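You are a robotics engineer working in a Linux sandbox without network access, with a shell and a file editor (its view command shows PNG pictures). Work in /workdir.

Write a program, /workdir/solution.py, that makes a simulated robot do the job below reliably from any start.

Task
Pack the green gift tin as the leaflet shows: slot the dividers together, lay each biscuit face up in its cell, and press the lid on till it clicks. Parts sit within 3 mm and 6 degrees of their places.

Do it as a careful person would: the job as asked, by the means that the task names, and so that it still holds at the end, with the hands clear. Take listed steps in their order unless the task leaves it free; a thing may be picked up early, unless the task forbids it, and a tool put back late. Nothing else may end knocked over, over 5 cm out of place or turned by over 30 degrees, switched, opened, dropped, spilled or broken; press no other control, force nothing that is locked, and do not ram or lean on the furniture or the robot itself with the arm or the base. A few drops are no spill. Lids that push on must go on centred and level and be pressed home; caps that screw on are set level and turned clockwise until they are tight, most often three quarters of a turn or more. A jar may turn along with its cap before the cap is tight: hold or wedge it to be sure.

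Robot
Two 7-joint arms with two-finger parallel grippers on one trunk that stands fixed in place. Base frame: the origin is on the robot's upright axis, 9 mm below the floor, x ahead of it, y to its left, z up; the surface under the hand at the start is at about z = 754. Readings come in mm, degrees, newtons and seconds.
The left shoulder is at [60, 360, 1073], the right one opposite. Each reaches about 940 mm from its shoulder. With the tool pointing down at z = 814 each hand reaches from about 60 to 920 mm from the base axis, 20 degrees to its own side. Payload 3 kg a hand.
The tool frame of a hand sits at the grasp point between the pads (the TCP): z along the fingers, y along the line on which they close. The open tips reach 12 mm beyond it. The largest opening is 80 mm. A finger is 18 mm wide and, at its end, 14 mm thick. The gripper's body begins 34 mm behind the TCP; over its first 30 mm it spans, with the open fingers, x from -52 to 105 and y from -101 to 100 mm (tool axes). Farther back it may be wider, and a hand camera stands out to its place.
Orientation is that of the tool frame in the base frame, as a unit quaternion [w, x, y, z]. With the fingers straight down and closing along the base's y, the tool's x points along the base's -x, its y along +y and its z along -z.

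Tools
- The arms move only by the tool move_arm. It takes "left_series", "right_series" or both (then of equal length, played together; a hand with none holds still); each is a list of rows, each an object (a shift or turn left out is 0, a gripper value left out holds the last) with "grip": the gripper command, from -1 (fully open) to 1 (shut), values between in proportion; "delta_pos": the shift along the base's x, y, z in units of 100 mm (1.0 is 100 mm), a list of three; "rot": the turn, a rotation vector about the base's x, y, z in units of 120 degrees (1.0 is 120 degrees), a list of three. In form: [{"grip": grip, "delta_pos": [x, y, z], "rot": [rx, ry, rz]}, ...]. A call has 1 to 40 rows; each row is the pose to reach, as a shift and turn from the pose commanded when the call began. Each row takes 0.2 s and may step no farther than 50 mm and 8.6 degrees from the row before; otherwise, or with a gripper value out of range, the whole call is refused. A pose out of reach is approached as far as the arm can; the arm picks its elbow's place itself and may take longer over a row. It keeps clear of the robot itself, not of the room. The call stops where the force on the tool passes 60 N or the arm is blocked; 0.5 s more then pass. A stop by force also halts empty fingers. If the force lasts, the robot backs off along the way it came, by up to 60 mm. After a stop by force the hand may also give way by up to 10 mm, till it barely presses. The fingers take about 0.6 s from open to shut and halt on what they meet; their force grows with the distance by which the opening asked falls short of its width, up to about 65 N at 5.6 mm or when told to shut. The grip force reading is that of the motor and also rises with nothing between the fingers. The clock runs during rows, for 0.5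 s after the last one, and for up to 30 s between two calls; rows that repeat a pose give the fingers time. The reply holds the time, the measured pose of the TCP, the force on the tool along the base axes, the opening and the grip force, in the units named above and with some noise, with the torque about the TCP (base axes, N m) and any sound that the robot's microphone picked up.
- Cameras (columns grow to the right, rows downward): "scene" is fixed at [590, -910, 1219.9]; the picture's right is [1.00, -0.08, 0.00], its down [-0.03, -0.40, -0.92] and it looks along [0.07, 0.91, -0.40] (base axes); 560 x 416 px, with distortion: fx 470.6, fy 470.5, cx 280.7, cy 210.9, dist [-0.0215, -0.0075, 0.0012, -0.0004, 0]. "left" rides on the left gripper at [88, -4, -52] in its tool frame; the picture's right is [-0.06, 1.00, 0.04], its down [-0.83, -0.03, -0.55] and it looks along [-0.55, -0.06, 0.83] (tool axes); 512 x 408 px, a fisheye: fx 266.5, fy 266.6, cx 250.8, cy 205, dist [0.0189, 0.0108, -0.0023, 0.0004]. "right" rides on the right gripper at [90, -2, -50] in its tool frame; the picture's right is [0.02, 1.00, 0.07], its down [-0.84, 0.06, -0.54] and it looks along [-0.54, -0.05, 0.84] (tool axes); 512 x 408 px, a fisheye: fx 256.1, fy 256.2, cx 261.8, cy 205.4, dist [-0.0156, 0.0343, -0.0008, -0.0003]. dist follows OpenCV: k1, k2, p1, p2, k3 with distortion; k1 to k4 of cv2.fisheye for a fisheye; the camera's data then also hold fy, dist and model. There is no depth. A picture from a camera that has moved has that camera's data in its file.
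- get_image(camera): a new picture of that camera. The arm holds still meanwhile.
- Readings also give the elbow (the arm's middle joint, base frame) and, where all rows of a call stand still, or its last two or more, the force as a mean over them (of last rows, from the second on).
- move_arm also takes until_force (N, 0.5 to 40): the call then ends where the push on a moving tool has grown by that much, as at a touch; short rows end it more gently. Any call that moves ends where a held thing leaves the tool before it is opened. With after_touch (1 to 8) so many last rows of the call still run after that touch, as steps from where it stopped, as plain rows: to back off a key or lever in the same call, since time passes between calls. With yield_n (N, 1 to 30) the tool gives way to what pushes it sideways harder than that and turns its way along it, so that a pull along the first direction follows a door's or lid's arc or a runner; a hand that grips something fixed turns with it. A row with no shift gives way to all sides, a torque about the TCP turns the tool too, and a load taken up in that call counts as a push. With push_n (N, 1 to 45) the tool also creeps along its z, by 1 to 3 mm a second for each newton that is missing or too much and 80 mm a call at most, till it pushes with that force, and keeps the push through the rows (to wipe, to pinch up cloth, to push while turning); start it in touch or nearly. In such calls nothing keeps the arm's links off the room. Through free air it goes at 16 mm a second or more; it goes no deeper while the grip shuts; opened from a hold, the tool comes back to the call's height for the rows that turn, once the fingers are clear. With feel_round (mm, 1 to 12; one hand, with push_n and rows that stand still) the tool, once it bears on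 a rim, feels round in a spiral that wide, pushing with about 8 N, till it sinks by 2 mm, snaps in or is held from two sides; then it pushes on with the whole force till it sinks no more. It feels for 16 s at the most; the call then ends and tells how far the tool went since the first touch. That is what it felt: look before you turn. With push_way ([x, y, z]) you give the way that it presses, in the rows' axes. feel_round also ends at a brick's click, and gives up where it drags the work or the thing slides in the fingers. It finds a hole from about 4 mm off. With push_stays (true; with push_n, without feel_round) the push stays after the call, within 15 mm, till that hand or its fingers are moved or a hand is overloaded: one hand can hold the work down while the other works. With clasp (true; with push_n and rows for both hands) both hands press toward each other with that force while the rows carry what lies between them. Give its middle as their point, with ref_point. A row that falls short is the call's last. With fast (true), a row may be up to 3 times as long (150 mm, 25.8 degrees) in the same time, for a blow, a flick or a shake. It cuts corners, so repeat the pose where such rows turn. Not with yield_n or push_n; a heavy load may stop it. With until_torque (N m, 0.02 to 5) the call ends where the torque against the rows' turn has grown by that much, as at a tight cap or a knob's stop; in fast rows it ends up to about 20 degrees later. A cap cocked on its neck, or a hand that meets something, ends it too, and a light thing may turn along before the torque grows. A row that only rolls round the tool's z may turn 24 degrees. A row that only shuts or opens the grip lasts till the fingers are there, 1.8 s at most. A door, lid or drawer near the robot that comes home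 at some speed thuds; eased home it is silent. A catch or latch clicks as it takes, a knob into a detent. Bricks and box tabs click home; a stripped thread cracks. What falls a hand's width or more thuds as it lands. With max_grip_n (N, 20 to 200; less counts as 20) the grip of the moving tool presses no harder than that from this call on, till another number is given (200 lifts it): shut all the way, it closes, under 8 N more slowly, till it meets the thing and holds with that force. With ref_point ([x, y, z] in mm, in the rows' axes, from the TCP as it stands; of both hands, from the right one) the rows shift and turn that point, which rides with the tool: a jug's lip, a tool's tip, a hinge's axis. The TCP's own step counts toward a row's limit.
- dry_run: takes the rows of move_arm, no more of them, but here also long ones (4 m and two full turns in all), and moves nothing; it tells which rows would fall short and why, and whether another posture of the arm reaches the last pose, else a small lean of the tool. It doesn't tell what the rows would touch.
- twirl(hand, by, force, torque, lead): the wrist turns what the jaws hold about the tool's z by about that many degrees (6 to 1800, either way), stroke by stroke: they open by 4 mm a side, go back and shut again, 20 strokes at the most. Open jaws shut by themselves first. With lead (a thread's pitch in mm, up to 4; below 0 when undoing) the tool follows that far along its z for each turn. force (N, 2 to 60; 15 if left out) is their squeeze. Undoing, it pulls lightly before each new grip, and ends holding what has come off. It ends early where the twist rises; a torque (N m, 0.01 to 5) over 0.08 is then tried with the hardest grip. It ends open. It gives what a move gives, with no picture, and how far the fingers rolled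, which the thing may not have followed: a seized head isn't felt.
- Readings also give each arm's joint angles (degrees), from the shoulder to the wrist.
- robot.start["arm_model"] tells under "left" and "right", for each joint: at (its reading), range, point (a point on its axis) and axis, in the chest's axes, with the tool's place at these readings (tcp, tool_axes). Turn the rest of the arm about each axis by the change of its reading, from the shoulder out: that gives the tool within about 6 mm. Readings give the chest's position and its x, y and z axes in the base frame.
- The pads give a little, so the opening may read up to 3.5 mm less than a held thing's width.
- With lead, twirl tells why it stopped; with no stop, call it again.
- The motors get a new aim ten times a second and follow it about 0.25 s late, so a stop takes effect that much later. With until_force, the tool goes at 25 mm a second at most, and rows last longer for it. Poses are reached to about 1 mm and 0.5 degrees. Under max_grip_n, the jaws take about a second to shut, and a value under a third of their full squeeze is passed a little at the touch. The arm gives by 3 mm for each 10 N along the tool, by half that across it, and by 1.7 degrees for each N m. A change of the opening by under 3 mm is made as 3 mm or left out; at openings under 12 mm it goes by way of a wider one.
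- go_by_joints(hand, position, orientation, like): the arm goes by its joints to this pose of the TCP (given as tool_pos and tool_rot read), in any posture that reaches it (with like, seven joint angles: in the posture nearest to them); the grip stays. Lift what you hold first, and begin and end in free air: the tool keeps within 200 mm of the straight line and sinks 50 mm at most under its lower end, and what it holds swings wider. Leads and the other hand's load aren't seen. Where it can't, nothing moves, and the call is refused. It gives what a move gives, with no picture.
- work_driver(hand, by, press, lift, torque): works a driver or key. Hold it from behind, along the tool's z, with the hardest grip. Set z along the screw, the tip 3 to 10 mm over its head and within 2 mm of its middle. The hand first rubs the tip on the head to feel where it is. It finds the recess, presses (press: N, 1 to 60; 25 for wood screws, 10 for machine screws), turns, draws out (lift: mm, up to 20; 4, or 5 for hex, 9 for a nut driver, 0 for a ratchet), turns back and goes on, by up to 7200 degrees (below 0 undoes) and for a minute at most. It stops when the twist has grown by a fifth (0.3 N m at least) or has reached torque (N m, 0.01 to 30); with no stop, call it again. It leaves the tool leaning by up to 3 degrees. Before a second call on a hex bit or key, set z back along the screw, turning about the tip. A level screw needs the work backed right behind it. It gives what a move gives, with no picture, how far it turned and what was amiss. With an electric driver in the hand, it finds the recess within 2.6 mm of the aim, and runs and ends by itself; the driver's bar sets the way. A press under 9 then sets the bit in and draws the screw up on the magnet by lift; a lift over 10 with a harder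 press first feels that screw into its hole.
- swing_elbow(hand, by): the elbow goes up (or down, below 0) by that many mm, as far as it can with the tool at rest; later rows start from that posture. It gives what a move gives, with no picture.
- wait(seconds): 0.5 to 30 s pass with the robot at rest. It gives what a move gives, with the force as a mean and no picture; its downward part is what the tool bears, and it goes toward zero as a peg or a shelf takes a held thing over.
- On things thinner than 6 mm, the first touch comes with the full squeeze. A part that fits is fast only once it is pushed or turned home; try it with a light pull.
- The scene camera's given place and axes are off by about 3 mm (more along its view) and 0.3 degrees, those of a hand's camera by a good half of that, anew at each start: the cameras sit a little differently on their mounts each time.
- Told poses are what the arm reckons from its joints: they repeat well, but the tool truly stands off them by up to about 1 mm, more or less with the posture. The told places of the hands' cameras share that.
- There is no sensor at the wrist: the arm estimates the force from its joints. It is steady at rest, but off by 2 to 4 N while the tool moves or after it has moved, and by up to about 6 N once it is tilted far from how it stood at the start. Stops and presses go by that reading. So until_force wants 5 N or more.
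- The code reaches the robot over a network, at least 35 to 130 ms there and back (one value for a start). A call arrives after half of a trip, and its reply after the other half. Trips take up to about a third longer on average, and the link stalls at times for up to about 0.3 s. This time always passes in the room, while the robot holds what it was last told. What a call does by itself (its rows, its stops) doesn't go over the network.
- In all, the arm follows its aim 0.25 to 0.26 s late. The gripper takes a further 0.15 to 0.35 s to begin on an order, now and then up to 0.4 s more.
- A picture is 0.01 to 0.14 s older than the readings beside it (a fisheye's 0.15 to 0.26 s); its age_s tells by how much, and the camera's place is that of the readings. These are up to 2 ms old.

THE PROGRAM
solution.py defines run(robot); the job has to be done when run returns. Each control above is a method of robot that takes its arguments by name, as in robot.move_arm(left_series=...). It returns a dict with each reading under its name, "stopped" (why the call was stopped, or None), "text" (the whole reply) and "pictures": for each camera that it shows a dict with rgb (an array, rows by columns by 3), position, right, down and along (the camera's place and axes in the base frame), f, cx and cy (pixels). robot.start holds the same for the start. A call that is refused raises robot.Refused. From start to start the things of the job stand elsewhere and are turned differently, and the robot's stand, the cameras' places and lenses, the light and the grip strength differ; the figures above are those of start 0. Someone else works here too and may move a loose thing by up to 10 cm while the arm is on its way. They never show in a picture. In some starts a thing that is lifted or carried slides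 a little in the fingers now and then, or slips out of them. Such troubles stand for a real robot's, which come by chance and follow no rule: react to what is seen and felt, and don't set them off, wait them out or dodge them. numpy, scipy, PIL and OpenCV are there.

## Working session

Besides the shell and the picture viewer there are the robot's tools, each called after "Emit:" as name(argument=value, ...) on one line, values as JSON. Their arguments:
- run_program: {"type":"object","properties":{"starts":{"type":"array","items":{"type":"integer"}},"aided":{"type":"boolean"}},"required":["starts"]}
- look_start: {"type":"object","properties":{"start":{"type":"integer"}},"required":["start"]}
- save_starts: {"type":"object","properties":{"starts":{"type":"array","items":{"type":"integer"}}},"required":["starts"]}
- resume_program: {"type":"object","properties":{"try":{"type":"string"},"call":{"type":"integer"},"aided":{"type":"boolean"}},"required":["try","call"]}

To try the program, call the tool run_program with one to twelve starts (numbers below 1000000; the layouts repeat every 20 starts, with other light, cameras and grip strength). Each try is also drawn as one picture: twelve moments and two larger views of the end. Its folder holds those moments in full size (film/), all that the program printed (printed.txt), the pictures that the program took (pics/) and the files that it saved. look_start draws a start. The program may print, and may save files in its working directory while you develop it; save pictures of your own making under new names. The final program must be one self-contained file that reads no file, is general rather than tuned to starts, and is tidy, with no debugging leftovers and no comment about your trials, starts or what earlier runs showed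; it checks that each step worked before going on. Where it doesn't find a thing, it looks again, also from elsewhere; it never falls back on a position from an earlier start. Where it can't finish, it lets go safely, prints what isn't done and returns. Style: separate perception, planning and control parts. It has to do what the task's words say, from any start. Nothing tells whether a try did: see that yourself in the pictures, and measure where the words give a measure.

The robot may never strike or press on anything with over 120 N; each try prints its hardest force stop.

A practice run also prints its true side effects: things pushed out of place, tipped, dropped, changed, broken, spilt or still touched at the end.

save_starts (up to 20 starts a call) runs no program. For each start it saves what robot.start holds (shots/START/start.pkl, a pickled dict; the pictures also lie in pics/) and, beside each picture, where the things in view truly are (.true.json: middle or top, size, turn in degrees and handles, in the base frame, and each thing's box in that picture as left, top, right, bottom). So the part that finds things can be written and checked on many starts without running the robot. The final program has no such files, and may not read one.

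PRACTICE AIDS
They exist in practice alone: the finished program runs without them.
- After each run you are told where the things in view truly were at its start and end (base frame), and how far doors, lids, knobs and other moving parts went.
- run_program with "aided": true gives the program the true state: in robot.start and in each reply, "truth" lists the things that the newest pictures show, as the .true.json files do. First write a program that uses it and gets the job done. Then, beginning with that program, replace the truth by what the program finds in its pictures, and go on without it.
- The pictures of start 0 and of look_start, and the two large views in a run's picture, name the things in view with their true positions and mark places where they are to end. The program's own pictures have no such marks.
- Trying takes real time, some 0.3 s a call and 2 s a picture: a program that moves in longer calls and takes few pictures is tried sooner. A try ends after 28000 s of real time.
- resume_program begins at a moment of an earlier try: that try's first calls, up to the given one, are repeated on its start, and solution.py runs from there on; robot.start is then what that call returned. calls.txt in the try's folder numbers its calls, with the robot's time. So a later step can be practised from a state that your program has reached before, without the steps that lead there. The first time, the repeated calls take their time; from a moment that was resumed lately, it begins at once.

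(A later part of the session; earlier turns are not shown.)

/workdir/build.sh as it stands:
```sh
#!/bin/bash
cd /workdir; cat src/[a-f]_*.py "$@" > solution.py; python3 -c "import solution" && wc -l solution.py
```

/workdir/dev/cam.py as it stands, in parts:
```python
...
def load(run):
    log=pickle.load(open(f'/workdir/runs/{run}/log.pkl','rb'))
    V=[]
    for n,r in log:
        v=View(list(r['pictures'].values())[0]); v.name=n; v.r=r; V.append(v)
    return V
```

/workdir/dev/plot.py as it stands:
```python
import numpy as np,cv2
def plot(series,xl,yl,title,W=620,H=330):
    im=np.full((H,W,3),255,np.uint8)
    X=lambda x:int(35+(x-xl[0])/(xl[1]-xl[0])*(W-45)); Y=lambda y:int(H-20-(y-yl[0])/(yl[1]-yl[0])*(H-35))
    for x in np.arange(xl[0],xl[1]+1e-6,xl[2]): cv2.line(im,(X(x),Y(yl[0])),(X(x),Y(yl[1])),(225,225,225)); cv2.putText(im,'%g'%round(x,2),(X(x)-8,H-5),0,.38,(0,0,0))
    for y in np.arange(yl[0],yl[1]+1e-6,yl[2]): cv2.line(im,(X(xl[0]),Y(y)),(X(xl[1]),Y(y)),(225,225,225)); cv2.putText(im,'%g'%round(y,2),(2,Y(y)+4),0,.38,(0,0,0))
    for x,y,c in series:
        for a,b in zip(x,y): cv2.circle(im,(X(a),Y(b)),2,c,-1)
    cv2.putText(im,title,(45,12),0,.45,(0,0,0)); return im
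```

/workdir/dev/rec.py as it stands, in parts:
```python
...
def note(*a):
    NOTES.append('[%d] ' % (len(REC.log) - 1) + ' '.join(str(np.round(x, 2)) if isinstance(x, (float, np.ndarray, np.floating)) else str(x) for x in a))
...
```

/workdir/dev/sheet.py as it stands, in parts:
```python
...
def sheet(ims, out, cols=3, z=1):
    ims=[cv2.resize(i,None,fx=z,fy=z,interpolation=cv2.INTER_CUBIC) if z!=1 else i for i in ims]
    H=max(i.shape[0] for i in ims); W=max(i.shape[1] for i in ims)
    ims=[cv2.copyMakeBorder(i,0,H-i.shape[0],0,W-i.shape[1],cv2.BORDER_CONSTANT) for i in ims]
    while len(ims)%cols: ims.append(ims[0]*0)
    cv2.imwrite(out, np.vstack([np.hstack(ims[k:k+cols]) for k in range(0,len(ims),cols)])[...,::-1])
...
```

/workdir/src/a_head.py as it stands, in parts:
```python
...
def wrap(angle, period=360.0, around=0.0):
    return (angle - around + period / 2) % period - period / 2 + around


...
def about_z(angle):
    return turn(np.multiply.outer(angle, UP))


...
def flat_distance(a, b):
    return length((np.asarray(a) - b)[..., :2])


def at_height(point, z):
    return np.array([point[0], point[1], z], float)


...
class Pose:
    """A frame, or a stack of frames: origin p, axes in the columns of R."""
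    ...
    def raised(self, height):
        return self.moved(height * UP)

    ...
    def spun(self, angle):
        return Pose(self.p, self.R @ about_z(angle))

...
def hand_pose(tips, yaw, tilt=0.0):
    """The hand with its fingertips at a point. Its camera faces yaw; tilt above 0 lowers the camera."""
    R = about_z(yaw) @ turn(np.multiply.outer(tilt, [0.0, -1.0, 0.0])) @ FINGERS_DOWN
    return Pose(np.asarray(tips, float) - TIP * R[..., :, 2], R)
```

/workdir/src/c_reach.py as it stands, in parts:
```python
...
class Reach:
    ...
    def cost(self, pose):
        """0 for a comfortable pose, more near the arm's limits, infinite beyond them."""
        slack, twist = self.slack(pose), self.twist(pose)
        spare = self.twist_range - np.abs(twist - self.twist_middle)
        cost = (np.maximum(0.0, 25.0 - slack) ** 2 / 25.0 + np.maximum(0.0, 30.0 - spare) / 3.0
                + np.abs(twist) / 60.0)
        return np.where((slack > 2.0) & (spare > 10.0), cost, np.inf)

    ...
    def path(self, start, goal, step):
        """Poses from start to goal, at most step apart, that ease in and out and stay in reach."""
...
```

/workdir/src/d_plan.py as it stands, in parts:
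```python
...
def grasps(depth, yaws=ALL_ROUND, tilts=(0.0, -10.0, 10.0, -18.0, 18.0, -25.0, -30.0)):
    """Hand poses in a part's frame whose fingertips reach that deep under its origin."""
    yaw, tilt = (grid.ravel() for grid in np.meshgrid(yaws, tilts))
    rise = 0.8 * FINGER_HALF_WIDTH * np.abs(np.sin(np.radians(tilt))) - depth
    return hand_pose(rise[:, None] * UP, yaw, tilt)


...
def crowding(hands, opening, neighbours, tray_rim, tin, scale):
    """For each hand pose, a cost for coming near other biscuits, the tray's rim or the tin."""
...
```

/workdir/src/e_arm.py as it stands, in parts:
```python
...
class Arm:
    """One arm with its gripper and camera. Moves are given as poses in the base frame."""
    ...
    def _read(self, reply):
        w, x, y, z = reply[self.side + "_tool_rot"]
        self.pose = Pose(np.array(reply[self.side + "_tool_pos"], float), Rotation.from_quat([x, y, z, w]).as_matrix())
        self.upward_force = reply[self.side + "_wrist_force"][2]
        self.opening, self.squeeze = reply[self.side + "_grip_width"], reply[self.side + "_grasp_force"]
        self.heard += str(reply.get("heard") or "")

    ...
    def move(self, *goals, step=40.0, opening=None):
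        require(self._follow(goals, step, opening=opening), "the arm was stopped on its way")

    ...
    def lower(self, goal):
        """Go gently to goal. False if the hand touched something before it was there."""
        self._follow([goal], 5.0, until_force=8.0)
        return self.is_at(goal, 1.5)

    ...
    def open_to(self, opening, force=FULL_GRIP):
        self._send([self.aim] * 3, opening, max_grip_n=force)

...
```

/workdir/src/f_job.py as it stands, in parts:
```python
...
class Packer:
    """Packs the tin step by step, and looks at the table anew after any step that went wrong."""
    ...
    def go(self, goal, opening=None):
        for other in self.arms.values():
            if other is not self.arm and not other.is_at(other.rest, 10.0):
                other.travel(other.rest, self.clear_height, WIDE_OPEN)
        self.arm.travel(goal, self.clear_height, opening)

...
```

```bash
cd /workdir && cat > dev/g4.py <<'E'
import pickle,glob,sys
for f in sorted(glob.glob(f'runs/{sys.argv[1]}*/out.pkl')):
    o=pickle.load(open(f,'rb')); print(f,len(o))
    for k,rep,seq,heard,res,n in o[:int(sys.argv[2])]:
        print(k,rep,' '.join('%.1f:%.1f/%.0f'%x for x in seq[-6:]),heard[2:7],res and res[:3])
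E
python3 dev/g4.py 031 13
```

```text
runs/031_start102/out.pkl 11
0 0 -1.4:1.5/0 -1.2:1.6/0 -1.0:0.7/1 -0.8:0.8/0 -0.6:-0.3/20  ([-0.4, 0.1, 0.2], 0.0, 19.6)
0 1 -0.7:0.6/0 -0.5:0.6/0 -0.3:0.6/0 -0.1:0.1/1 0.1:0.3/0 0.3:-0.2/6 ash ([0.1, 0.0, 0.3], 0.0, 5.6)
1 0 -0.1:0.0/0 0.1:0.1/0 0.3:0.1/0 0.5:-0.2/1 0.7:-0.2/1 0.9:-0.2/2  ([1.3, -0.1, -14.5], 1.0, 0.0)
3 0 -0.8:0.7/0 -0.6:0.8/0 -0.4:0.5/0 -0.2:0.4/2 0.0:0.4/2 0.2:-0.5/21  ([0.2, -0.4, 0.1], 0.0, 20.5)
3 1 -0.9:0.6/0 -0.8:0.6/0 -0.6:0.6/0 -0.3:0.6/0 -0.1:0.6/0 0.1:0.4/2  ([0.0, 0.0, -0.4], 0.0, 1.6)
3 2 -0.9:0.6/0 -0.7:0.6/0 -0.5:0.6/0 -0.3:0.6/0 -0.1:0.4/2 0.1:0.4/3  ([0.9, -0.3, 0.8], 0.0, 2.3)
3 3 -1.3:1.1/0 -1.1:1.1/0 -0.9:1.1/0 -0.7:1.1/0 -0.5:0.6/1 -0.3:0.5/2  ([0.4, -0.4, -1.9], -5.0, 1.6)
4 0 -1.1:1.3/0 -0.8:0.6/1 -0.7:0.7/0 -0.5:0.7/0 -0.2:0.5/2 -0.1:-0.3/20  ([-0.1, 0.3, -0.7], 0.0, 19.8)
4 1 -1.0:0.8/0 -0.8:0.8/0 -0.6:0.8/0 -0.4:0.8/0 -0.2:0.6/1 -0.0:0.6/2  ([-0.4, -0.3, 0.1], 0.0, 2.2)
4 2 -1.0:0.7/0 -0.8:0.7/0 -0.6:0.7/0 -0.4:0.3/1 -0.2:0.4/0 0.0:0.1/2  ([0.6, -0.1, 0.0], 0.0, 1.5)
4 3 -0.6:0.1/0 -0.4:0.1/0 -0.2:0.1/1 0.0:0.1/0 0.2:0.1/0 0.4:0.0/2  ([-0.4, -0.6, 0.0], 0.0, 2.1)
runs/031_start112/out.pkl 16
0 0 -1.2:0.9/0 -1.0:0.9/0 -0.8:0.9/0 -0.6:0.6/0 -0.4:0.6/0 -0.2:0.3/4  ([0.3, 0.4, 0.0], 0.0, 3.4)
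0 1 -1.3:1.2/0 -1.1:0.6/0 -0.9:0.6/0 -0.7:0.6/0 -0.5:0.6/0 -0.3:0.3/2  ([0.2, 0.0, 0.1], 0.0, 2.0)
0 2 -1.1:1.2/0 -0.9:1.2/0 -0.7:0.3/1 -0.5:0.3/0 -0.3:0.3/0 -0.1:0.3/0 ash None
1 0 -1.1:0.6/0 -0.9:0.6/0 -0.7:0.6/0 -0.5:0.6/0 -0.3:0.6/0 -0.1:0.6/0 ash None
2 0 -1.0:0.6/0 -0.8:1.2/0 -0.6:0.3/0 -0.4:0.3/0 -0.2:0.3/0 -0.0:0.3/0 ash None
3 0 -1.3:1.2/0 -1.1:1.2/0 -0.9:0.6/2 -0.7:0.6/0 -0.5:0.6/1 -0.3:0.6/0 ash None
4 0 -0.5:0.3/0 -0.3:0.3/0 -0.1:0.3/0 0.1:0.3/0 0.3:0.3/0 0.5:-0.3/4  ([-0.5, 0.0, -0.6], 0.0, 4.6)
4 1 -1.0:0.6/0 -0.8:0.6/0 -0.6:0.6/1 -0.4:0.6/1 -0.2:0.6/0 -0.0:-0.9/59 ash None
5 0 -0.7:0.9/0 -0.5:0.9/0 -0.3:0.3/0 -0.1:0.3/0 0.1:0.3/0 0.3:-0.3/3  ([-0.6, 0.8, 0.2], 0.0, 2.5)
5 1 -1.0:0.6/0 -0.8:0.6/0 -0.6:0.6/0 -0.4:0.6/0 -0.2:0.6/0 0.0:0.0/2  ([-0.4, -0.3, 0.1], 0.0, 2.0)
5 2 -0.4:0.6/0 -0.2:-0.3/0 0.0:-0.3/0 0.2:-0.3/0 0.4:-0.3/0 0.6:-0.3/0 ash None
6 0 -0.8:0.6/0 -0.6:0.6/0 -0.4:0.6/0 -0.2:0.3/0 0.0:0.3/0 0.2:-0.3/14  ([-0.3, 0.3, -0.2], 0.0, 14.1)
6 1 -1.2:1.5/0 -1.0:1.2/0 -0.8:1.2/0 -0.6:0.3/2 -0.4:0.6/1 -0.2:-1.2/55 ash None
runs/031_start200/out.pkl 10
0 0 -1.2:1.6/0 -1.0:1.3/0 -0.8:1.0/0 -0.6:0.7/0 -0.4:0.7/0 -0.2:0.4/3  ([-0.2, -0.7, -0.9], 0.0, 3.3)
0 1 -1.1:1.3/0 -0.9:1.3/0 -0.8:0.4/1 -0.6:0.7/1 -0.3:0.4/1 -0.1:0.4/0 ash None
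1 0 -1.0:0.7/0 -0.8:1.3/0 -0.6:0.4/1 -0.4:0.4/0 -0.2:0.4/1 -0.0:0.4/0 ash None
2 0 -0.7:0.1/0 -0.5:0.1/0 -0.2:0.1/0 -0.1:0.1/0 0.1:0.4/0 0.3:-0.2/2  ([-0.2, -0.7, -0.3], -1.0, 3.0)
2 1 -0.3:0.4/0 -0.1:0.7/0 0.1:-0.2/1 0.3:-0.2/0 0.5:-0.2/0 0.7:-0.5/0 ash None
3 0 -0.8:0.7/0 -0.6:0.7/0 -0.4:0.4/0 -0.2:0.4/0 0.0:0.4/0 0.2:-0.2/2  ([-0.6, -0.5, -0.5], 0.0, 1.6)
3 1 -0.4:0.7/0 -0.2:0.7/0 -0.0:0.4/0 0.2:0.1/0 0.4:0.1/0 0.6:-0.2/3  ([0.0, 0.2, -0.8], 0.0, 2.4)
3 2 -1.3:1.3/0 -1.1:1.3/0 -0.9:1.3/0 -0.7:1.3/0 -0.5:0.4/0 -0.3:0.4/0 ash None
4 0 -1.4:1.9/0 -1.2:1.3/0 -1.0:1.3/0 -0.8:1.3/0 -0.6:1.0/0 -0.4:0.4/2  ([-0.4, 0.3, 0.2], 0.0, 2.4)
4 1 -0.3:0.4/0 -0.1:0.4/0 0.1:0.4/0 0.3:-0.2/1 0.5:-0.2/1 0.7:-1.2/45 ash None
runs/031_start212/out.pkl 18
0 0 -0.9:0.9/0 -0.7:0.9/0 -0.5:0.9/0 -0.3:0.1/1 -0.1:0.1/1 0.1:0.1/0 ash None
1 0 -1.1:0.9/0 -0.9:1.1/0 -0.7:1.1/0 -0.5:0.3/1 -0.3:0.5/1 -0.1:0.5/0 ash None
3 0 -1.2:1.3/0 -1.0:1.3/0 -0.8:0.5/0 -0.6:0.5/0 -0.4:0.7/0 -0.2:0.3/3  ([0.0, 0.0, 0.1], 0.0, 3.3)
3 1 -1.3:1.1/0 -1.1:1.1/0 -0.9:1.1/0 -0.7:0.5/1 -0.5:0.5/0 -0.3:0.1/0 ash None
4 0 -1.3:0.9/0 -1.1:0.9/0 -0.9:0.9/0 -0.7:0.9/0 -0.5:0.5/2  ([-0.3, -0.2, -0.2], 0.0, 2.4)
4 1 -1.4:1.3/0 -1.2:1.3/0 -1.0:0.9/0 -0.8:0.9/0 -0.6:0.9/0 -0.4:0.3/2  ([-0.2, 0.3, 0.0], 0.0, 1.8)
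4 2 -1.2:1.3/0 -1.0:1.3/0 -0.8:0.5/1 -0.6:0.7/0 -0.4:0.7/0 ash None
5 0 -1.0:0.5/0 -0.8:0.5/0 -0.6:0.5/0 -0.4:0.5/0 -0.2:0.7/0 -0.0:0.1/4  ([0.2, 0.0, -0.4], 0.0, 4.2)
5 1 -0.9:1.1/0 -0.7:1.1/0 -0.5:0.3/1 -0.3:0.5/0 -0.1:0.5/0 0.1:0.1/4  ([-0.8, 0.1, 0.2], -1.0, 3.9)
5 2 -1.0:1.3/0 -0.8:0.3/0 -0.6:0.3/0 -0.4:0.1/1 -0.2:0.3/1 0.0:0.3/0 ash None
6 0 -0.7:1.1/0 -0.5:0.3/0 -0.3:0.3/0 -0.1:0.3/0 0.1:0.3/0 0.3:-0.2/3  ([-0.5, 0.3, -0.3], -1.0, 3.7)
6 1 -0.6:0.9/0 -0.4:0.9/0 -0.2:-0.2/0 -0.0:-0.2/0 0.2:-0.2/0 0.4:-0.2/2  ([-0.4, -0.4, 0.1], 0.0, 2.3)
6 2 -1.3:0.9/0 -1.1:0.9/0 -0.9:0.9/0 -0.7:0.9/0 -0.5:0.9/0 -0.3:0.1/2  ([0.1, -0.2, -0.6], 0.0, 1.3)
runs/031_start217/out.pkl 9
0 0 -1.2:0.9/0 -1.1:0.9/0 -0.8:0.9/0 -0.7:0.9/0 -0.5:0.9/0 -0.2:0.5/2  ([0.4, 0.1, 0.2], 0.0, 3.6)
0 1 -1.2:1.2/0 -1.0:1.2/0 -0.8:0.5/0 -0.6:0.5/1 -0.4:0.5/0 -0.2:0.5/0 ash None
4 0 -1.1:1.6/0 -0.9:1.6/0 -0.8:0.5/1 -0.6:0.9/1 -0.3:0.9/1 -0.1:0.9/0 ash None
5 0 -0.6:0.5/0 -0.4:0.5/0 -0.2:0.5/0 -0.0:-0.2/2 0.2:0.1/0 0.4:0.1/0 ash None
6 0 -0.8:0.9/0 -0.6:0.9/0 -0.4:0.1/1 -0.2:0.1/1 -0.0:0.1/0 0.2:0.1/0 ash None
7 0 -0.9:1.2/0 -0.8:0.5/0 -0.6:0.5/0 -0.3:0.5/0 -0.1:0.5/0 0.1:0.1/4  ([0.5, -0.2, -0.4], 0.0, 4.4)
7 1 -1.1:1.2/0 -0.9:1.2/0 -0.7:1.2/0 -0.5:0.1/1 -0.3:0.1/0 -0.1:0.1/0 ash None
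8 0 -1.3:1.2/0 -1.1:1.2/0 -0.9:1.2/0 -0.7:1.2/0 -0.5:0.5/3  ([0.4, 0.3, 0.6], -27.0, 2.6)
8 1 -1.4:1.2/0 -1.2:1.2/0 -1.0:1.2/0 -0.8:0.5/1 -0.6:0.5/1 -0.4:0.5/1 ash None
```

```bash
cd /workdir && grep -l twirl runs/*/calls.txt; python3 - <<'E'
import pickle,glob
for f in sorted(glob.glob('runs/*/calls.txt')):
    if 'twirl' not in open(f).read(): continue
    try: L=pickle.load(open(f.replace('calls.txt','rec.pkl'),'rb'))
    except Exception as e: print(f,e); continue
    n=0
    for l in L:
        if l[0]=='twirl':
            n+=1
            if n<14: print(f[5:17],l[1],{k:v for k,v in l[2].items() if k not in('text','truth','pictures') and not k.startswith(('left','chest')) and 'joint' not in k and 'elbow' not in k and 'rot' not in k and 'torque' not in k})
E
```

```text
runs/029_start112/calls.txt
runs/029_start217/calls.txt
029_start112 {'hand': 'right', 'by': -6, 'force': 8, 'lead': -1} {'stopped': None, 'time_s': 17.9, 'right_tool_pos': [667.9, -225.9, 758.4], 'right_wrist_force': [1.1, -1.2, -0.5], 'right_mean force': [1.17, -1.2, -0.43], 'right_grip_width': 64.8, 'right_grasp_force': 0.0, 'fingers rolled': -6.0, 'strokes': 1}
029_start112 {'hand': 'right', 'by': -12, 'force': 4, 'lead': -4} {'stopped': None, 'time_s': 26.4, 'right_tool_pos': [668.0, -226.3, 758.1], 'right_wrist_force': [-0.7, -0.3, -0.1], 'right_mean force': [-0.74, -0.15, -0.32], 'right_grip_width': 64.5, 'right_grasp_force': 0.1, 'fingers rolled': -12.0, 'strokes': 1}
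029_start112 {'hand': 'right', 'by': 6, 'force': 8} {'stopped': None, 'time_s': 34.3, 'right_tool_pos': [668.0, -225.1, 758.3], 'right_wrist_force': [-0.1, 0.2, 0.5], 'right_mean force': [0.11, 0.22, 0.43], 'right_grip_width': 64.8, 'right_grasp_force': 0.0, 'fingers rolled': 6.0, 'strokes': 1}
029_start112 {'hand': 'right', 'by': -30, 'force': 8, 'lead': -0.5} {'stopped': None, 'time_s': 42.4, 'right_tool_pos': [668.0, -226.5, 757.9], 'right_wrist_force': [-1.0, -0.5, -0.7], 'right_mean force': [-0.95, -0.56, -0.76], 'right_grip_width': 64.5, 'right_grasp_force': 0.0, 'fingers rolled': -30.0, 'strokes': 1}
029_start217 {'hand': 'right', 'by': -6, 'force': 8, 'lead': -1} {'stopped': None, 'time_s': 17.7, 'right_tool_pos': [638.3, -240.1, 777.6], 'right_wrist_force': [0.0, -1.3, 0.6], 'right_mean force': [0.07, -1.35, 0.62], 'right_grip_width': 67.7, 'right_grasp_force': 0.0, 'fingers rolled': -6.0, 'strokes': 1}
029_start217 {'hand': 'right', 'by': -12, 'force': 4, 'lead': -4} {'stopped': None, 'time_s': 26.4, 'right_tool_pos': [638.8, -240.7, 777.6], 'right_wrist_force': [-0.4, -0.9, -1.0], 'right_mean force': [-0.38, -0.88, -1.09], 'right_grip_width': 67.3, 'right_grasp_force': 0.0, 'fingers rolled': -12.0, 'strokes': 1}
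029_start217 {'hand': 'right', 'by': 6, 'force': 8} {'stopped': None, 'time_s': 34.5, 'right_tool_pos': [638.0, -241.4, 777.7], 'right_wrist_force': [1.3, -0.5, -1.4], 'right_mean force': [1.24, -0.49, -1.47], 'right_grip_width': 67.3, 'right_grasp_force': 0.1, 'fingers rolled': 6.0, 'strokes': 1}
029_start217 {'hand': 'right', 'by': -30, 'force': 8, 'lead': -0.5} {'stopped': None, 'time_s': 43.5, 'right_tool_pos': [638.0, -241.6, 777.7], 'right_wrist_force': [0.2, -1.3, -2.2], 'right_mean force': [0.22, -1.26, -2.24], 'right_grip_width': 67.0, 'right_grasp_force': 0.0, 'fingers rolled': -30.0, 'strokes': 1}
```

```bash
cd /workdir && cat > dev/ex15.py <<'E'

def run(robot):
    import pickle
    P=Packer(robot); A=P.arm=P.arms['right']; out=[]; rng=np.random.default_rng(int(robot.start['left_tool_pos'][0]*10))
    P.go(hand_pose([660,-200,1070],0,-10)); T=robot.get_image(camera='right')['truth']
    B=sorted([t for t in T if 'bisc' in t['name']],key=lambda t:flat_distance(t['centre'],A.reach.shoulder))
    tin=[t for t in T+robot.start['truth'] if 'green gift' in t['name']][0]
    s=tin['size'][0]/194; w=45.5*s; P.table=tin['foot_top_z'][0]
    tinp=Pose(at_height(tin['centre'],tin['foot_top_z'][1]),about_z(tin['yaw']))
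    for k,b in enumerate(B):
      try:
        top=at_height(b['centre'],b['foot_top_z'][1])
        def now():
            t=min([t for t in REC.log[-1][2]['truth'] if 'bisc' in t['name']],key=lambda t:flat_distance(t['centre'],top)); return Pose(at_height(t['centre'],top[2]),about_z(t['yaw']))
        opt=grasps(11*s,np.arange(0,360,22.5),[(0.,-10.,-18.)[k%3]])
        hs=now()*opt
        c=A.reach.cost(hs.raised(20))+crowding(hs,w+10,[at_height(o['centre'],o['foot_top_z'][1]) for o in B if o is not b],np.zeros((0,3)),tinp,s)
        if not np.isfinite(c.min()): continue
        g=opt[c.argmin()]; y0=now().yaw
        P.go((now()*g).raised(32),w+9)
        robot.get_image(camera='right')
        if flat_distance(now().p,top)>35 or abs(wrap(now().yaw-y0))>10: continue
        top=now().p; h=now()*g
        A.move(h.raised(18))
        if not A.lower(h): continue
        A.heard=''
        for rep in range(30):
            half=0.2+0.5*rep/30
            pinch=2.05+rng.uniform(-half,half)
            q=now(); th=rng.normal(0,1.)
            A._send([Pose(q.p+[*rng.normal(0,.4,2),0],q.R).spun(th)*g]*2,w+9,max_grip_n=200)
            A._send([A.aim]*3,w-pinch)
            out.append((k,rep,round(pinch,2),round(A.opening-w,1),A.squeeze,A.heard,round(float(g.lean)),round(th,1),len(REC.log)-1))
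            if A.heard: break
            A._send([A.aim]*2,w+9)
        A._send([A.aim]*2,w+9)
      except Exception as e: print(e); A.aim=A.pose
      pickle.dump(out,open('out.pkl','wb'))
_s=Arm._send
def _send(self,*a,**k):
    try: return _s(self,*a,**k)
    except Trouble: return 'left'
Arm._send=_send
E
cat > dev/g5.py <<'E'
import pickle,sys,glob,numpy as np; sys.path.insert(0,'dev')
from plot import *; from sheet import sheet
ims=[]
for f in sorted(glob.glob(f'runs/{sys.argv[1]}_*/out.pkl')):
    o=pickle.load(open(f,'rb')); n=f[9:17]
    ims.append(plot([([x[2] for x in o if not x[5]],[min(29,x[4]) for x in o if not x[5]],(0,0,255)),([x[2] for x in o if x[5]],[min(29,max(1,x[4])) for x in o if x[5]],(255,0,0))],(1.2,3,.2),(0,30,5),n+' n=%d'%len(o),500,260))
    print(n,len(o),sorted((x[2],x[4],x[6]) for x in o if x[5]))
sheet(ims,'view/p.png',3)
E
./build.sh dev/ex15.py dev/rec.py
```

```text
1418 solution.py
```

Emit:
run_program(starts=[112,212,109,217,200,314], aided=true)

```text
start 112: the program ran to its end; ended at 680 s after 539 calls; force stops 0; side effects: linzer chocolate broken; linzer chocolate broken; linzer apricot broken; linzer apricot broken; linzer apricot broken; linzer raspberry broken; picture: runs/032_start112/film.png
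truly, at the start (base frame, mm): green gift tin middle [698.0, 232.0, 756.0], turned -101.0 degrees; card divider middle [441.0, 521.0, 757.0], turned 88.0 degrees; card divider middle [472.0, 519.0, 757.0], turned 88.0 degrees; card divider middle [504.0, 518.0, 757.0], turned 88.0 degrees; card divider middle [535.0, 517.0, 757.0], turned 88.0 degrees; chocolate sandwich biscuit middle [594.0, -53.0, 748.0], turned -111.0 degrees; chocolate sandwich biscuit middle [564.0, -153.0, 748.0], turned 99.0 degrees; chocolate sandwich biscuit middle [668.0, -226.0, 748.0], turned 59.0 degrees; chocolate sandwich biscuit middle [762.0, -121.0, 748.0], turned -16.0 degrees; apricot sandwich biscuit middle [597.0, -198.0, 748.0], turned 151.0 degrees; apricot sandwich biscuit middle [740.0, -38.0, 748.0], turned 77.0 degrees; apricot sandwich biscuit middle [679.0, -152.0, 748.0], turned 173.0 degrees; apricot sandwich biscuit middle [744.0, -209.0, 748.0], turned -156.0 degrees; raspberry sandwich biscuit middle [653.0, -61.0, 748.0], turned 80.0 degrees; gift tin lid middle [660.0, 513.0, 767.0], turned 88.0 degrees; small baking tray middle [669.0, -128.0, 743.0], turned -89.0 degrees
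truly, at the end (base frame, mm): green gift tin middle [698.0, 232.0, 756.0], turned -101.0 degrees; card divider middle [441.0, 521.0, 757.0], turned 88.0 degrees; card divider middle [472.0, 519.0, 757.0], turned 88.0 degrees; card divider middle [504.0, 518.0, 757.0], turned 88.0 degrees; card divider middle [535.0, 517.0, 757.0], turned 88.0 degrees; chocolate sandwich biscuit middle [587.0, -37.0, 748.0], turned -112.0 degrees; chocolate sandwich biscuit middle [566.0, -148.0, 748.0], turned 100.0 degrees; chocolate sandwich biscuit middle [-10392.0, 16199.0, -60001.0], turned 58.0 degrees; chocolate sandwich biscuit middle [762.0, -120.0, 748.0], turned -16.0 degrees; apricot sandwich biscuit middle [-10630.0, 18185.0, -60001.0], turned 151.0 degrees; apricot sandwich biscuit middle [734.0, -38.0, 748.0], turned 77.0 degrees; apricot sandwich biscuit middle [-10869.0, 20171.0, -60001.0], turned 173.0 degrees; apricot sandwich biscuit middle [744.0, -209.0, 748.0], turned -156.0 degrees; raspberry sandwich biscuit middle [653.0, -62.0, 748.0], turned 80.0 degrees; gift tin lid middle [660.0, 513.0, 767.0], turned 88.0 degrees; small baking tray middle [670.0, -129.0, 743.0], turned -89.0 degrees

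start 212: the program ran to its end; ended at 969 s after 756 calls; force stops 0; side effects: linzer chocolate broken; linzer apricot broken; picture: runs/032_start212/film.png
truly, at the start (base frame, mm): green gift tin middle [698.0, 232.0, 756.0], turned -101.0 degrees; card divider middle [441.0, 521.0, 757.0], turned 88.0 degrees; card divider middle [472.0, 519.0, 757.0], turned 88.0 degrees; card divider middle [504.0, 518.0, 757.0], turned 88.0 degrees; card divider middle [535.0, 517.0, 757.0], turned 88.0 degrees; chocolate sandwich biscuit middle [594.0, -53.0, 748.0], turned -111.0 degrees; chocolate sandwich biscuit middle [564.0, -153.0, 748.0], turned 99.0 degrees; chocolate sandwich biscuit middle [668.0, -226.0, 748.0], turned 59.0 degrees; chocolate sandwich biscuit middle [762.0, -121.0, 748.0], turned -16.0 degrees; apricot sandwich biscuit middle [597.0, -198.0, 748.0], turned 151.0 degrees; apricot sandwich biscuit middle [740.0, -38.0, 748.0], turned 77.0 degrees; apricot sandwich biscuit middle [679.0, -152.0, 748.0], turned 173.0 degrees; apricot sandwich biscuit middle [744.0, -209.0, 748.0], turned -156.0 degrees; raspberry sandwich biscuit middle [653.0, -61.0, 748.0], turned 80.0 degrees; gift tin lid middle [660.0, 513.0, 767.0], turned 88.0 degrees; small baking tray middle [669.0, -128.0, 743.0], turned -89.0 degrees
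truly, at the end (base frame, mm): green gift tin middle [698.0, 232.0, 756.0], turned -101.0 degrees; card divider middle [441.0, 521.0, 757.0], turned 88.0 degrees; card divider middle [472.0, 519.0, 757.0], turned 88.0 degrees; card divider middle [504.0, 518.0, 757.0], turned 88.0 degrees; card divider middle [535.0, 517.0, 757.0], turned 88.0 degrees; chocolate sandwich biscuit middle [591.0, -46.0, 748.0], turned -111.0 degrees; chocolate sandwich biscuit middle [565.0, -148.0, 748.0], turned 99.0 degrees; chocolate sandwich biscuit middle [667.0, -214.0, 748.0], turned 59.0 degrees; chocolate sandwich biscuit middle [-10511.0, 17192.0, -60001.0], turned -16.0 degrees; apricot sandwich biscuit middle [598.0, -186.0, 748.0], turned 151.0 degrees; apricot sandwich biscuit middle [728.0, -39.0, 748.0], turned 78.0 degrees; apricot sandwich biscuit middle [678.0, -144.0, 748.0], turned 174.0 degrees; apricot sandwich biscuit middle [-10988.0, 21164.0, -60001.0], turned -156.0 degrees; raspberry sandwich biscuit middle [657.0, -64.0, 748.0], turned 80.0 degrees; gift tin lid middle [660.0, 513.0, 767.0], turned 88.0 degrees; small baking tray middle [670.0, -127.0, 743.0], turned -89.0 degrees

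start 109: the program ran to its end; ended at 349 s after 261 calls; force stops 0; side effects: linzer chocolate broken; linzer chocolate broken; linzer chocolate broken; linzer chocolate broken; linzer apricot broken; linzer apricot broken; picture: runs/032_start109/film.png
truly, at the start (base frame, mm): green gift tin middle [718.0, 81.0, 773.0], turned 120.0 degrees; card divider middle [452.0, 329.0, 774.0], turned -80.0 degrees; card divider middle [482.0, 334.0, 774.0], turned 100.0 degrees; card divider middle [513.0, 339.0, 774.0], turned 100.0 degrees; card divider middle [543.0, 344.0, 774.0], turned 100.0 degrees; chocolate sandwich biscuit middle [679.0, -233.0, 766.0], turned 41.0 degrees; chocolate sandwich biscuit middle [653.0, -173.0, 766.0], turned 152.0 degrees; chocolate sandwich biscuit middle [751.0, -316.0, 766.0], turned -68.0 degrees; chocolate sandwich biscuit middle [735.0, -228.0, 766.0], turned -70.0 degrees; apricot sandwich biscuit middle [551.0, -228.0, 765.0], turned 25.0 degrees; apricot sandwich biscuit middle [562.0, -342.0, 765.0], turned -43.0 degrees; apricot sandwich biscuit middle [764.0, -149.0, 765.0], turned -4.0 degrees; apricot sandwich biscuit middle [564.0, -168.0, 765.0], turned 36.0 degrees; raspberry sandwich biscuit middle [640.0, -316.0, 765.0], turned -117.0 degrees; gift tin lid middle [660.0, 359.0, 784.0], turned -172.0 degrees; small baking tray middle [662.0, -240.0, 760.0], turned -96.0 degrees
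truly, at the end (base frame, mm): green gift tin middle [718.0, 81.0, 773.0], turned 120.0 degrees; card divider middle [452.0, 329.0, 774.0], turned -80.0 degrees; card divider middle [482.0, 334.0, 774.0], turned 100.0 degrees; card divider middle [513.0, 339.0, 774.0], turned 100.0 degrees; card divider middle [543.0, 344.0, 774.0], turned 100.0 degrees; chocolate sandwich biscuit middle [680.0, -233.0, 766.0], turned 41.0 degrees; chocolate sandwich biscuit middle [-9421.0, 15655.0, -59983.0], turned 152.0 degrees; chocolate sandwich biscuit middle [752.0, -316.0, 766.0], turned -68.0 degrees; chocolate sandwich biscuit middle [735.0, -228.0, 766.0], turned -70.0 degrees; apricot sandwich biscuit middle [-9611.0, 18649.0, -59984.0], turned 25.0 degrees; apricot sandwich biscuit middle [562.0, -342.0, 765.0], turned -43.0 degrees; apricot sandwich biscuit middle [765.0, -149.0, 765.0], turned -4.0 degrees; apricot sandwich biscuit middle [-9801.0, 21643.0, -59984.0], turned 36.0 degrees; raspberry sandwich biscuit middle [639.0, -321.0, 765.0], turned -119.0 degrees; gift tin lid middle [660.0, 359.0, 784.0], turned -172.0 degrees; small baking tray middle [663.0, -239.0, 760.0], turned -96.0 degrees

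start 217: the program ran to its end; ended at 539 s after 435 calls; force stops 1, the hardest at 120 N; side effects: linzer chocolate broken; linzer chocolate broken; linzer chocolate broken; linzer apricot broken; linzer apricot broken; linzer apricot broken; picture: runs/032_start217/film.png
truly, at the start (base frame, mm): green gift tin middle [714.0, 161.0, 772.0], turned -89.0 degrees; card divider middle [466.0, 421.0, 773.0], turned 87.0 degrees; card divider middle [498.0, 420.0, 773.0], turned 87.0 degrees; card divider middle [531.0, 418.0, 773.0], turned 88.0 degrees; card divider middle [563.0, 417.0, 773.0], turned 87.0 degrees; chocolate sandwich biscuit middle [707.0, -111.0, 765.0], turned 13.0 degrees; chocolate sandwich biscuit middle [528.0, -127.0, 765.0], turned -137.0 degrees; chocolate sandwich biscuit middle [638.0, -241.0, 765.0], turned -73.0 degrees; chocolate sandwich biscuit middle [712.0, -198.0, 765.0], turned -60.0 degrees; apricot sandwich biscuit middle [541.0, -221.0, 764.0], turned -25.0 degrees; apricot sandwich biscuit middle [629.0, -68.0, 764.0], turned 179.0 degrees; apricot sandwich biscuit middle [615.0, -140.0, 764.0], turned 22.0 degrees; apricot sandwich biscuit middle [704.0, -45.0, 764.0], turned -56.0 degrees; raspberry sandwich biscuit middle [528.0, -39.0, 764.0], turned -14.0 degrees; gift tin lid middle [717.0, 480.0, 783.0], turned 117.0 degrees; divider board middle [622.0, 415.0, 759.0], turned -93.0 degrees
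truly, at the end (base frame, mm): green gift tin middle [714.0, 161.0, 772.0], turned -89.0 degrees; card divider middle [466.0, 421.0, 773.0], turned 87.0 degrees; card divider middle [498.0, 420.0, 773.0], turned 87.0 degrees; card divider middle [531.0, 418.0, 773.0], turned 88.0 degrees; card divider middle [563.0, 417.0, 773.0], turned 87.0 degrees; chocolate sandwich biscuit middle [706.0, -107.0, 765.0], turned 13.0 degrees; chocolate sandwich biscuit middle [-8856.0, 16108.0, -59985.0], turned -137.0 degrees; chocolate sandwich biscuit middle [635.0, -236.0, 765.0], turned -76.0 degrees; chocolate sandwich biscuit middle [711.0, -196.0, 765.0], turned -60.0 degrees; apricot sandwich biscuit middle [-8938.0, 19107.0, -59985.0], turned -25.0 degrees; apricot sandwich biscuit middle [629.0, -70.0, 764.0], turned 179.0 degrees; apricot sandwich biscuit middle [-8993.0, 21106.0, -59985.0], turned 22.0 degrees; apricot sandwich biscuit middle [711.0, -47.0, 764.0], turned -56.0 degrees; raspberry sandwich biscuit middle [526.0, -36.0, 764.0], turned -14.0 degrees; gift tin lid middle [717.0, 480.0, 783.0], turned 117.0 degrees; small baking tray middle [627.0, -128.0, 759.0], turned -88.0 degrees

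start 200: the program ran to its end; ended at 998 s after 771 calls; force stops 0; side effects: linzer apricot broken; linzer apricot broken; picture: runs/032_start200/film.png
truly, at the start (base frame, mm): green gift tin middle [783.0, 23.0, 774.0], turned -88.0 degrees; card divider middle [614.0, 252.0, 775.0], turned 103.0 degrees; card divider middle [646.0, 259.0, 775.0], turned 103.0 degrees; card divider middle [679.0, 267.0, 775.0], turned 103.0 degrees; card divider middle [711.0, 274.0, 775.0], turned 103.0 degrees; chocolate sandwich biscuit middle [641.0, -197.0, 766.0], turned 61.0 degrees; chocolate sandwich biscuit middle [638.0, -264.0, 766.0], turned -69.0 degrees; chocolate sandwich biscuit middle [714.0, -372.0, 766.0], turned 116.0 degrees; chocolate sandwich biscuit middle [813.0, -310.0, 766.0], turned 54.0 degrees; apricot sandwich biscuit middle [634.0, -359.0, 766.0], turned 69.0 degrees; apricot sandwich biscuit middle [723.0, -189.0, 766.0], turned 69.0 degrees; apricot sandwich biscuit middle [701.0, -294.0, 766.0], turned -163.0 degrees; apricot sandwich biscuit middle [826.0, -386.0, 766.0], turned -161.0 degrees; raspberry sandwich biscuit middle [816.0, -182.0, 766.0], turned -39.0 degrees; gift tin lid middle [844.0, 407.0, 783.0], turned 151.0 degrees; divider board middle [768.0, 288.0, 761.0], turned -77.0 degrees
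truly, at the end (base frame, mm): green gift tin middle [783.0, 23.0, 774.0], turned -88.0 degrees; card divider middle [614.0, 252.0, 775.0], turned 103.0 degrees; card divider middle [646.0, 259.0, 775.0], turned 103.0 degrees; card divider middle [679.0, 267.0, 775.0], turned 103.0 degrees; card divider middle [711.0, 274.0, 775.0], turned 103.0 degrees; chocolate sandwich biscuit middle [640.0, -197.0, 766.0], turned 62.0 degrees; chocolate sandwich biscuit middle [627.0, -275.0, 766.0], turned -70.0 degrees; chocolate sandwich biscuit middle [713.0, -363.0, 766.0], turned 116.0 degrees; chocolate sandwich biscuit middle [816.0, -333.0, 766.0], turned 55.0 degrees; apricot sandwich biscuit middle [-8393.0, 19163.0, -59983.0], turned 69.0 degrees; apricot sandwich biscuit middle [-8397.0, 20163.0, -59983.0], turned 69.0 degrees; apricot sandwich biscuit middle [701.0, -292.0, 766.0], turned -163.0 degrees; apricot sandwich biscuit middle [811.0, -397.0, 766.0], turned -160.0 degrees; raspberry sandwich biscuit middle [805.0, -190.0, 766.0], turned -39.0 degrees; gift tin lid middle [844.0, 407.0, 783.0], turned 151.0 degrees; small baking tray middle [724.0, -285.0, 760.0], turned -90.0 degrees

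start 314: the program ran to its end; ended at 771 s after 609 calls; force stops 1, the hardest at 79 N; side effects: linzer chocolate broken; linzer apricot broken; linzer apricot broken; linzer sheet is still touched; picture: runs/032_start314/film.png
truly, at the start (base frame, mm): green gift tin middle [722.0, 47.0, 766.0], turned -93.0 degrees; card divider middle [566.0, 403.0, 767.0], turned 75.0 degrees; card divider middle [600.0, 394.0, 767.0], turned 75.0 degrees; card divider middle [635.0, 385.0, 767.0], turned 75.0 degrees; card divider middle [669.0, 375.0, 767.0], turned 75.0 degrees; chocolate sandwich biscuit middle [562.0, -194.0, 757.0], turned -86.0 degrees; chocolate sandwich biscuit middle [532.0, -348.0, 757.0], turned -177.0 degrees; chocolate sandwich biscuit middle [728.0, -179.0, 757.0], turned -175.0 degrees; chocolate sandwich biscuit middle [618.0, -278.0, 757.0], turned -107.0 degrees; apricot sandwich biscuit middle [591.0, -382.0, 756.0], turned -2.0 degrees; apricot sandwich biscuit middle [639.0, -210.0, 756.0], turned -77.0 degrees; apricot sandwich biscuit middle [521.0, -272.0, 756.0], turned 65.0 degrees; apricot sandwich biscuit middle [696.0, -404.0, 756.0], turned 16.0 degrees; raspberry sandwich biscuit middle [727.0, -290.0, 756.0], turned -9.0 degrees; gift tin lid middle [806.0, 338.0, 779.0], turned 75.0 degrees; small baking tray middle [629.0, -283.0, 750.0], turned -98.0 degrees
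truly, at the end (base frame, mm): green gift tin middle [722.0, 47.0, 766.0], turned -93.0 degrees; card divider middle [566.0, 403.0, 767.0], turned 75.0 degrees; card divider middle [600.0, 394.0, 767.0], turned 75.0 degrees; card divider middle [635.0, 385.0, 767.0], turned 75.0 degrees; card divider middle [669.0, 375.0, 767.0], turned 75.0 degrees; chocolate sandwich biscuit middle [563.0, -196.0, 757.0], turned -87.0 degrees; chocolate sandwich biscuit middle [-6540.0, 17151.0, -59992.0], turned -176.0 degrees; chocolate sandwich biscuit middle [728.0, -179.0, 757.0], turned -175.0 degrees; chocolate sandwich biscuit middle [617.0, -275.0, 757.0], turned -107.0 degrees; apricot sandwich biscuit middle [-6212.0, 20133.0, -59993.0], turned -2.0 degrees; apricot sandwich biscuit middle [640.0, -212.0, 756.0], turned -77.0 degrees; apricot sandwich biscuit middle [-5993.0, 22121.0, -59993.0], turned 65.0 degrees; apricot sandwich biscuit middle [697.0, -404.0, 756.0], turned 16.0 degrees; raspberry sandwich biscuit middle [727.0, -289.0, 756.0], turned -9.0 degrees; gift tin lid middle [806.0, 338.0, 779.0], turned 75.0 degrees; small baking tray middle [629.0, -283.0, 750.0], turned -98.0 degrees
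```

```bash
cd /workdir && python3 dev/g5.py 032
```

```text
start109 71 [(2.06, 14.3, 18), (2.09, 18.6, 10), (2.11, 18.6, 18), (2.25, 18.6, 0), (2.45, 0.1, 10), (2.46, 0.1, 18), (2.58, 0.2, 10)]
start112 163 [(2.06, 18.4, 10), (2.11, 18.5, 18), (2.22, 18.6, 0), (2.5, 0.2, 0), (2.53, 0.0, 10), (2.59, 0.0, 10)]
start200 239 [(2.15, 0.1, 18), (2.59, 0.1, 0)]
start212 234 [(1.62, 0.1, 0), (2.21, 0.1, 10)]
start217 129 [(1.48, 13.9, 10), (1.51, 0.1, 10), (1.6, 13.6, 18), (2.2, 18.6, 0), (2.23, 0.0, 10), (2.39, 0.1, 0)]
start314 186 [(2.43, 0.0, 0), (2.5, 0.0, 10), (2.56, 0.0, 0)]
```

View /workdir/view/p.png

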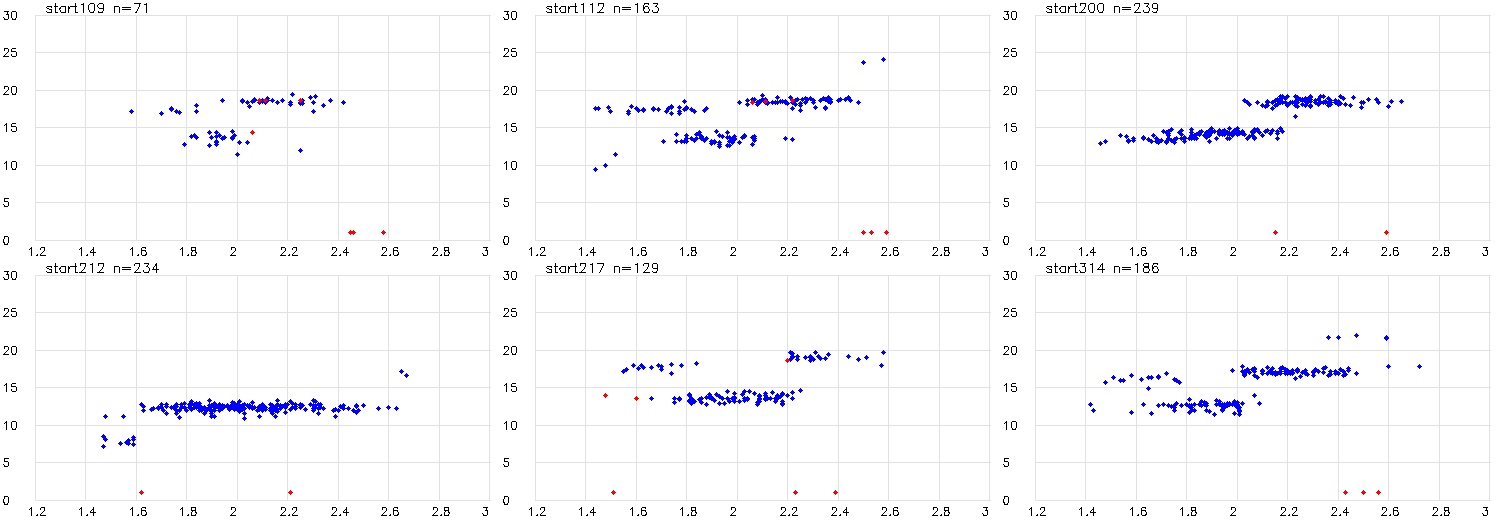

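```bash
cd /workdir && grep -n -B3 -A8 RUB runs/024_start205/notes.txt | cut -c1-220 | head -40; python3 - <<'E'
import pickle
L=pickle.load(open('runs/024_start205/rec.pkl','rb'))
idx=[i for i,l in enumerate(L) if 'rub' in l[3]]
for i in sorted(set(idx+[j-1 for j in idx]+[j+1 for j in idx])):
    l=L[i]; s='left' if 'left_series' in l[1] else 'right'; r=l[2]
    print(i,l[3][:30],r[s+'_tool_pos'],r[s+'_wrist_force'],r[s+'_grip_width'],r[s+'_grasp_force'],r.get('heard'))
E
```

```text
26-[189] STEP slot in divider 4 True t 306.4
27-[197] cradle right 0.25 8.2 lean 17.67
28-[206] cells c2.1/-7(2.3/-7)
29:[216] RUB [-1.99 -0.66  0.  ] -7.17
30-[219] cells c0.8/-6(1.2/-6)
31-[228] !! <genexpr><_follow<move<rub<w<centre_biscuit<lay_biscuit None crash []
32:[228] RUB [-0.38 -0.69  0.  ] -6.33
33-[231] cells
34-[232] STEP lay the chocolate biscuit in cell (1, 1) False t 381.6
35-[234] cells
36-[269] !! <genexpr><_follow<move<find_biscuits<w<lay_biscuit stopped in row 4 (left hand): the force on the tool passed its limit at 84 N (the readings are from after the stop); the commanded pose is now the measured o
37-[270] STEP lay the chocolate biscuit in cell (1, 1) False t 470.2
38-[273] cells
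39-[277] !! <genexpr><_follow<move<find_biscuits<w<lay_biscuit stopped in row 3 (left hand): the force on the tool passed its limit at 74 N (the readings are from after the stop); the commanded pose is now the measured o
40-[278] STEP lay the chocolate biscuit in cell (1, 1) False t 483.6
210 _send<<genexpr><_follow<move<c [795.3, 40.4, 779.4] [-1.3, 1.1, -1.5] 0.0 16.7 None
211 _send<rub<w<centre_biscuit<lay [795.7, 40.4, 778.3] [-1.5, 1.4, -2.0] 0.0 16.3 None
212 _send<rub<w<centre_biscuit<lay [795.6, 39.8, 776.7] [-1.6, 1.1, -1.2] 0.0 17.0 None
213 _send<rub<w<centre_biscuit<lay [795.8, 39.9, 775.6] [-1.9, 2.0, -0.4] 0.0 16.7 None
214 _send<rub<w<centre_biscuit<lay [796.5, 40.3, 775.4] [-1.5, 2.1, 1.5] 0.0 16.7 None
215 _send<rub<w<centre_biscuit<lay [795.7, 40.2, 775.3] [-3.3, 2.4, 4.2] 0.0 16.1 None
216 _send<<genexpr><_follow<move<r [793.7, 39.7, 775.4] [-1.1, 0.2, 1.4] 0.0 16.7 None
217 _send<<genexpr><_follow<move<t [794.1, 40.3, 839.7] [-1.3, 2.1, -3.8] 0.0 16.3 None
222 _send<<genexpr><_follow<move<c [795.3, 40.9, 779.6] [-1.5, -1.4, -1.5] 0.0 16.4 None
223 _send<rub<w<centre_biscuit<lay [795.3, 41.1, 778.4] [-2.2, -1.5, -1.7] 0.0 16.7 None
224 _send<rub<w<centre_biscuit<lay [795.1, 41.1, 777.4] [-2.5, -1.1, -2.3] 0.0 16.9 None
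225 _send<rub<w<centre_biscuit<lay [795.1, 41.1, 776.5] [-1.9, -0.5, -1.4] 0.0 16.5 None
226 _send<rub<w<centre_biscuit<lay [795.1, 41.2, 775.6] [-0.8, 0.2, -0.9] 0.0 16.1 None
227 _send<rub<w<centre_biscuit<lay [795.3, 41.1, 775.5] [-1.3, 0.4, 2.4] 0.0 16.6 None
228 _send<<genexpr><_follow<move<r [795.0, 39.8, 773.8] [-0.2, 0.3, -2.4] 0.0 16.4 crash
229 _send<<genexpr><_follow<move<t [795.0, 40.3, 839.5] [-0.9, 2.0, -2.0] 0.0 16.6 None
```

```bash
cd /workdir && python3 - <<'E'
s=open('dev/ex15.py').read()
a=s.index("        for rep in range(30):"); b=s.index("        A._send([A.aim]*2,w+9)\n      except")
new='''        if k==8 or k==0:
            for by,f in ((-400,6),):
                r=robot.twirl(hand='right',by=by,force=f,lead=-1); A._read(r); A.aim=A.pose
                note('twirl',r['text'][:600].replace('\\n',' | '),A.opening-w,A.squeeze,r.get('heard'),A.pose.p-h.p,A.pose.yaw-h.yaw)
            A.open_to(w+9); continue
        for rep in range(20):
            pinch=rng.uniform(2.06,2.45) if k<6 else rng.uniform(1.3,1.62)
            q=now(); th=rng.normal(0,1.)
            h=Pose(q.p+[*rng.normal(0,.4,2),0],q.R).spun(th)*g
            A._send([h]*2+[h.raised(-z) for z in (3,5,7,9,9)],w+9,max_grip_n=200); f0=A.upward_force; z0=A.pose.p[2]-h.p[2]
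            A._send([A.aim]*3,w-pinch); s0=(round(A.opening-w,1),A.squeeze,A.heard)
            A._send([h]*3)
            out.append((k,rep,round(pinch,2),round(A.opening-w,1),A.squeeze,A.heard,round(float(g.lean)),round(th,1),len(REC.log)-1,f0,round(z0,1),s0))
            if A.heard: break
            A._send([A.aim]*2,w+9)
'''
open('dev/ex16.py','w').write((s[:a]+new+s[b:]).replace("[(0.,-10.,-18.)[k%3]]","[(0.,-10.,-18.)[k%8%3]]"))
E
./build.sh dev/ex16.py dev/rec.py
```

```text
1424 solution.py
```

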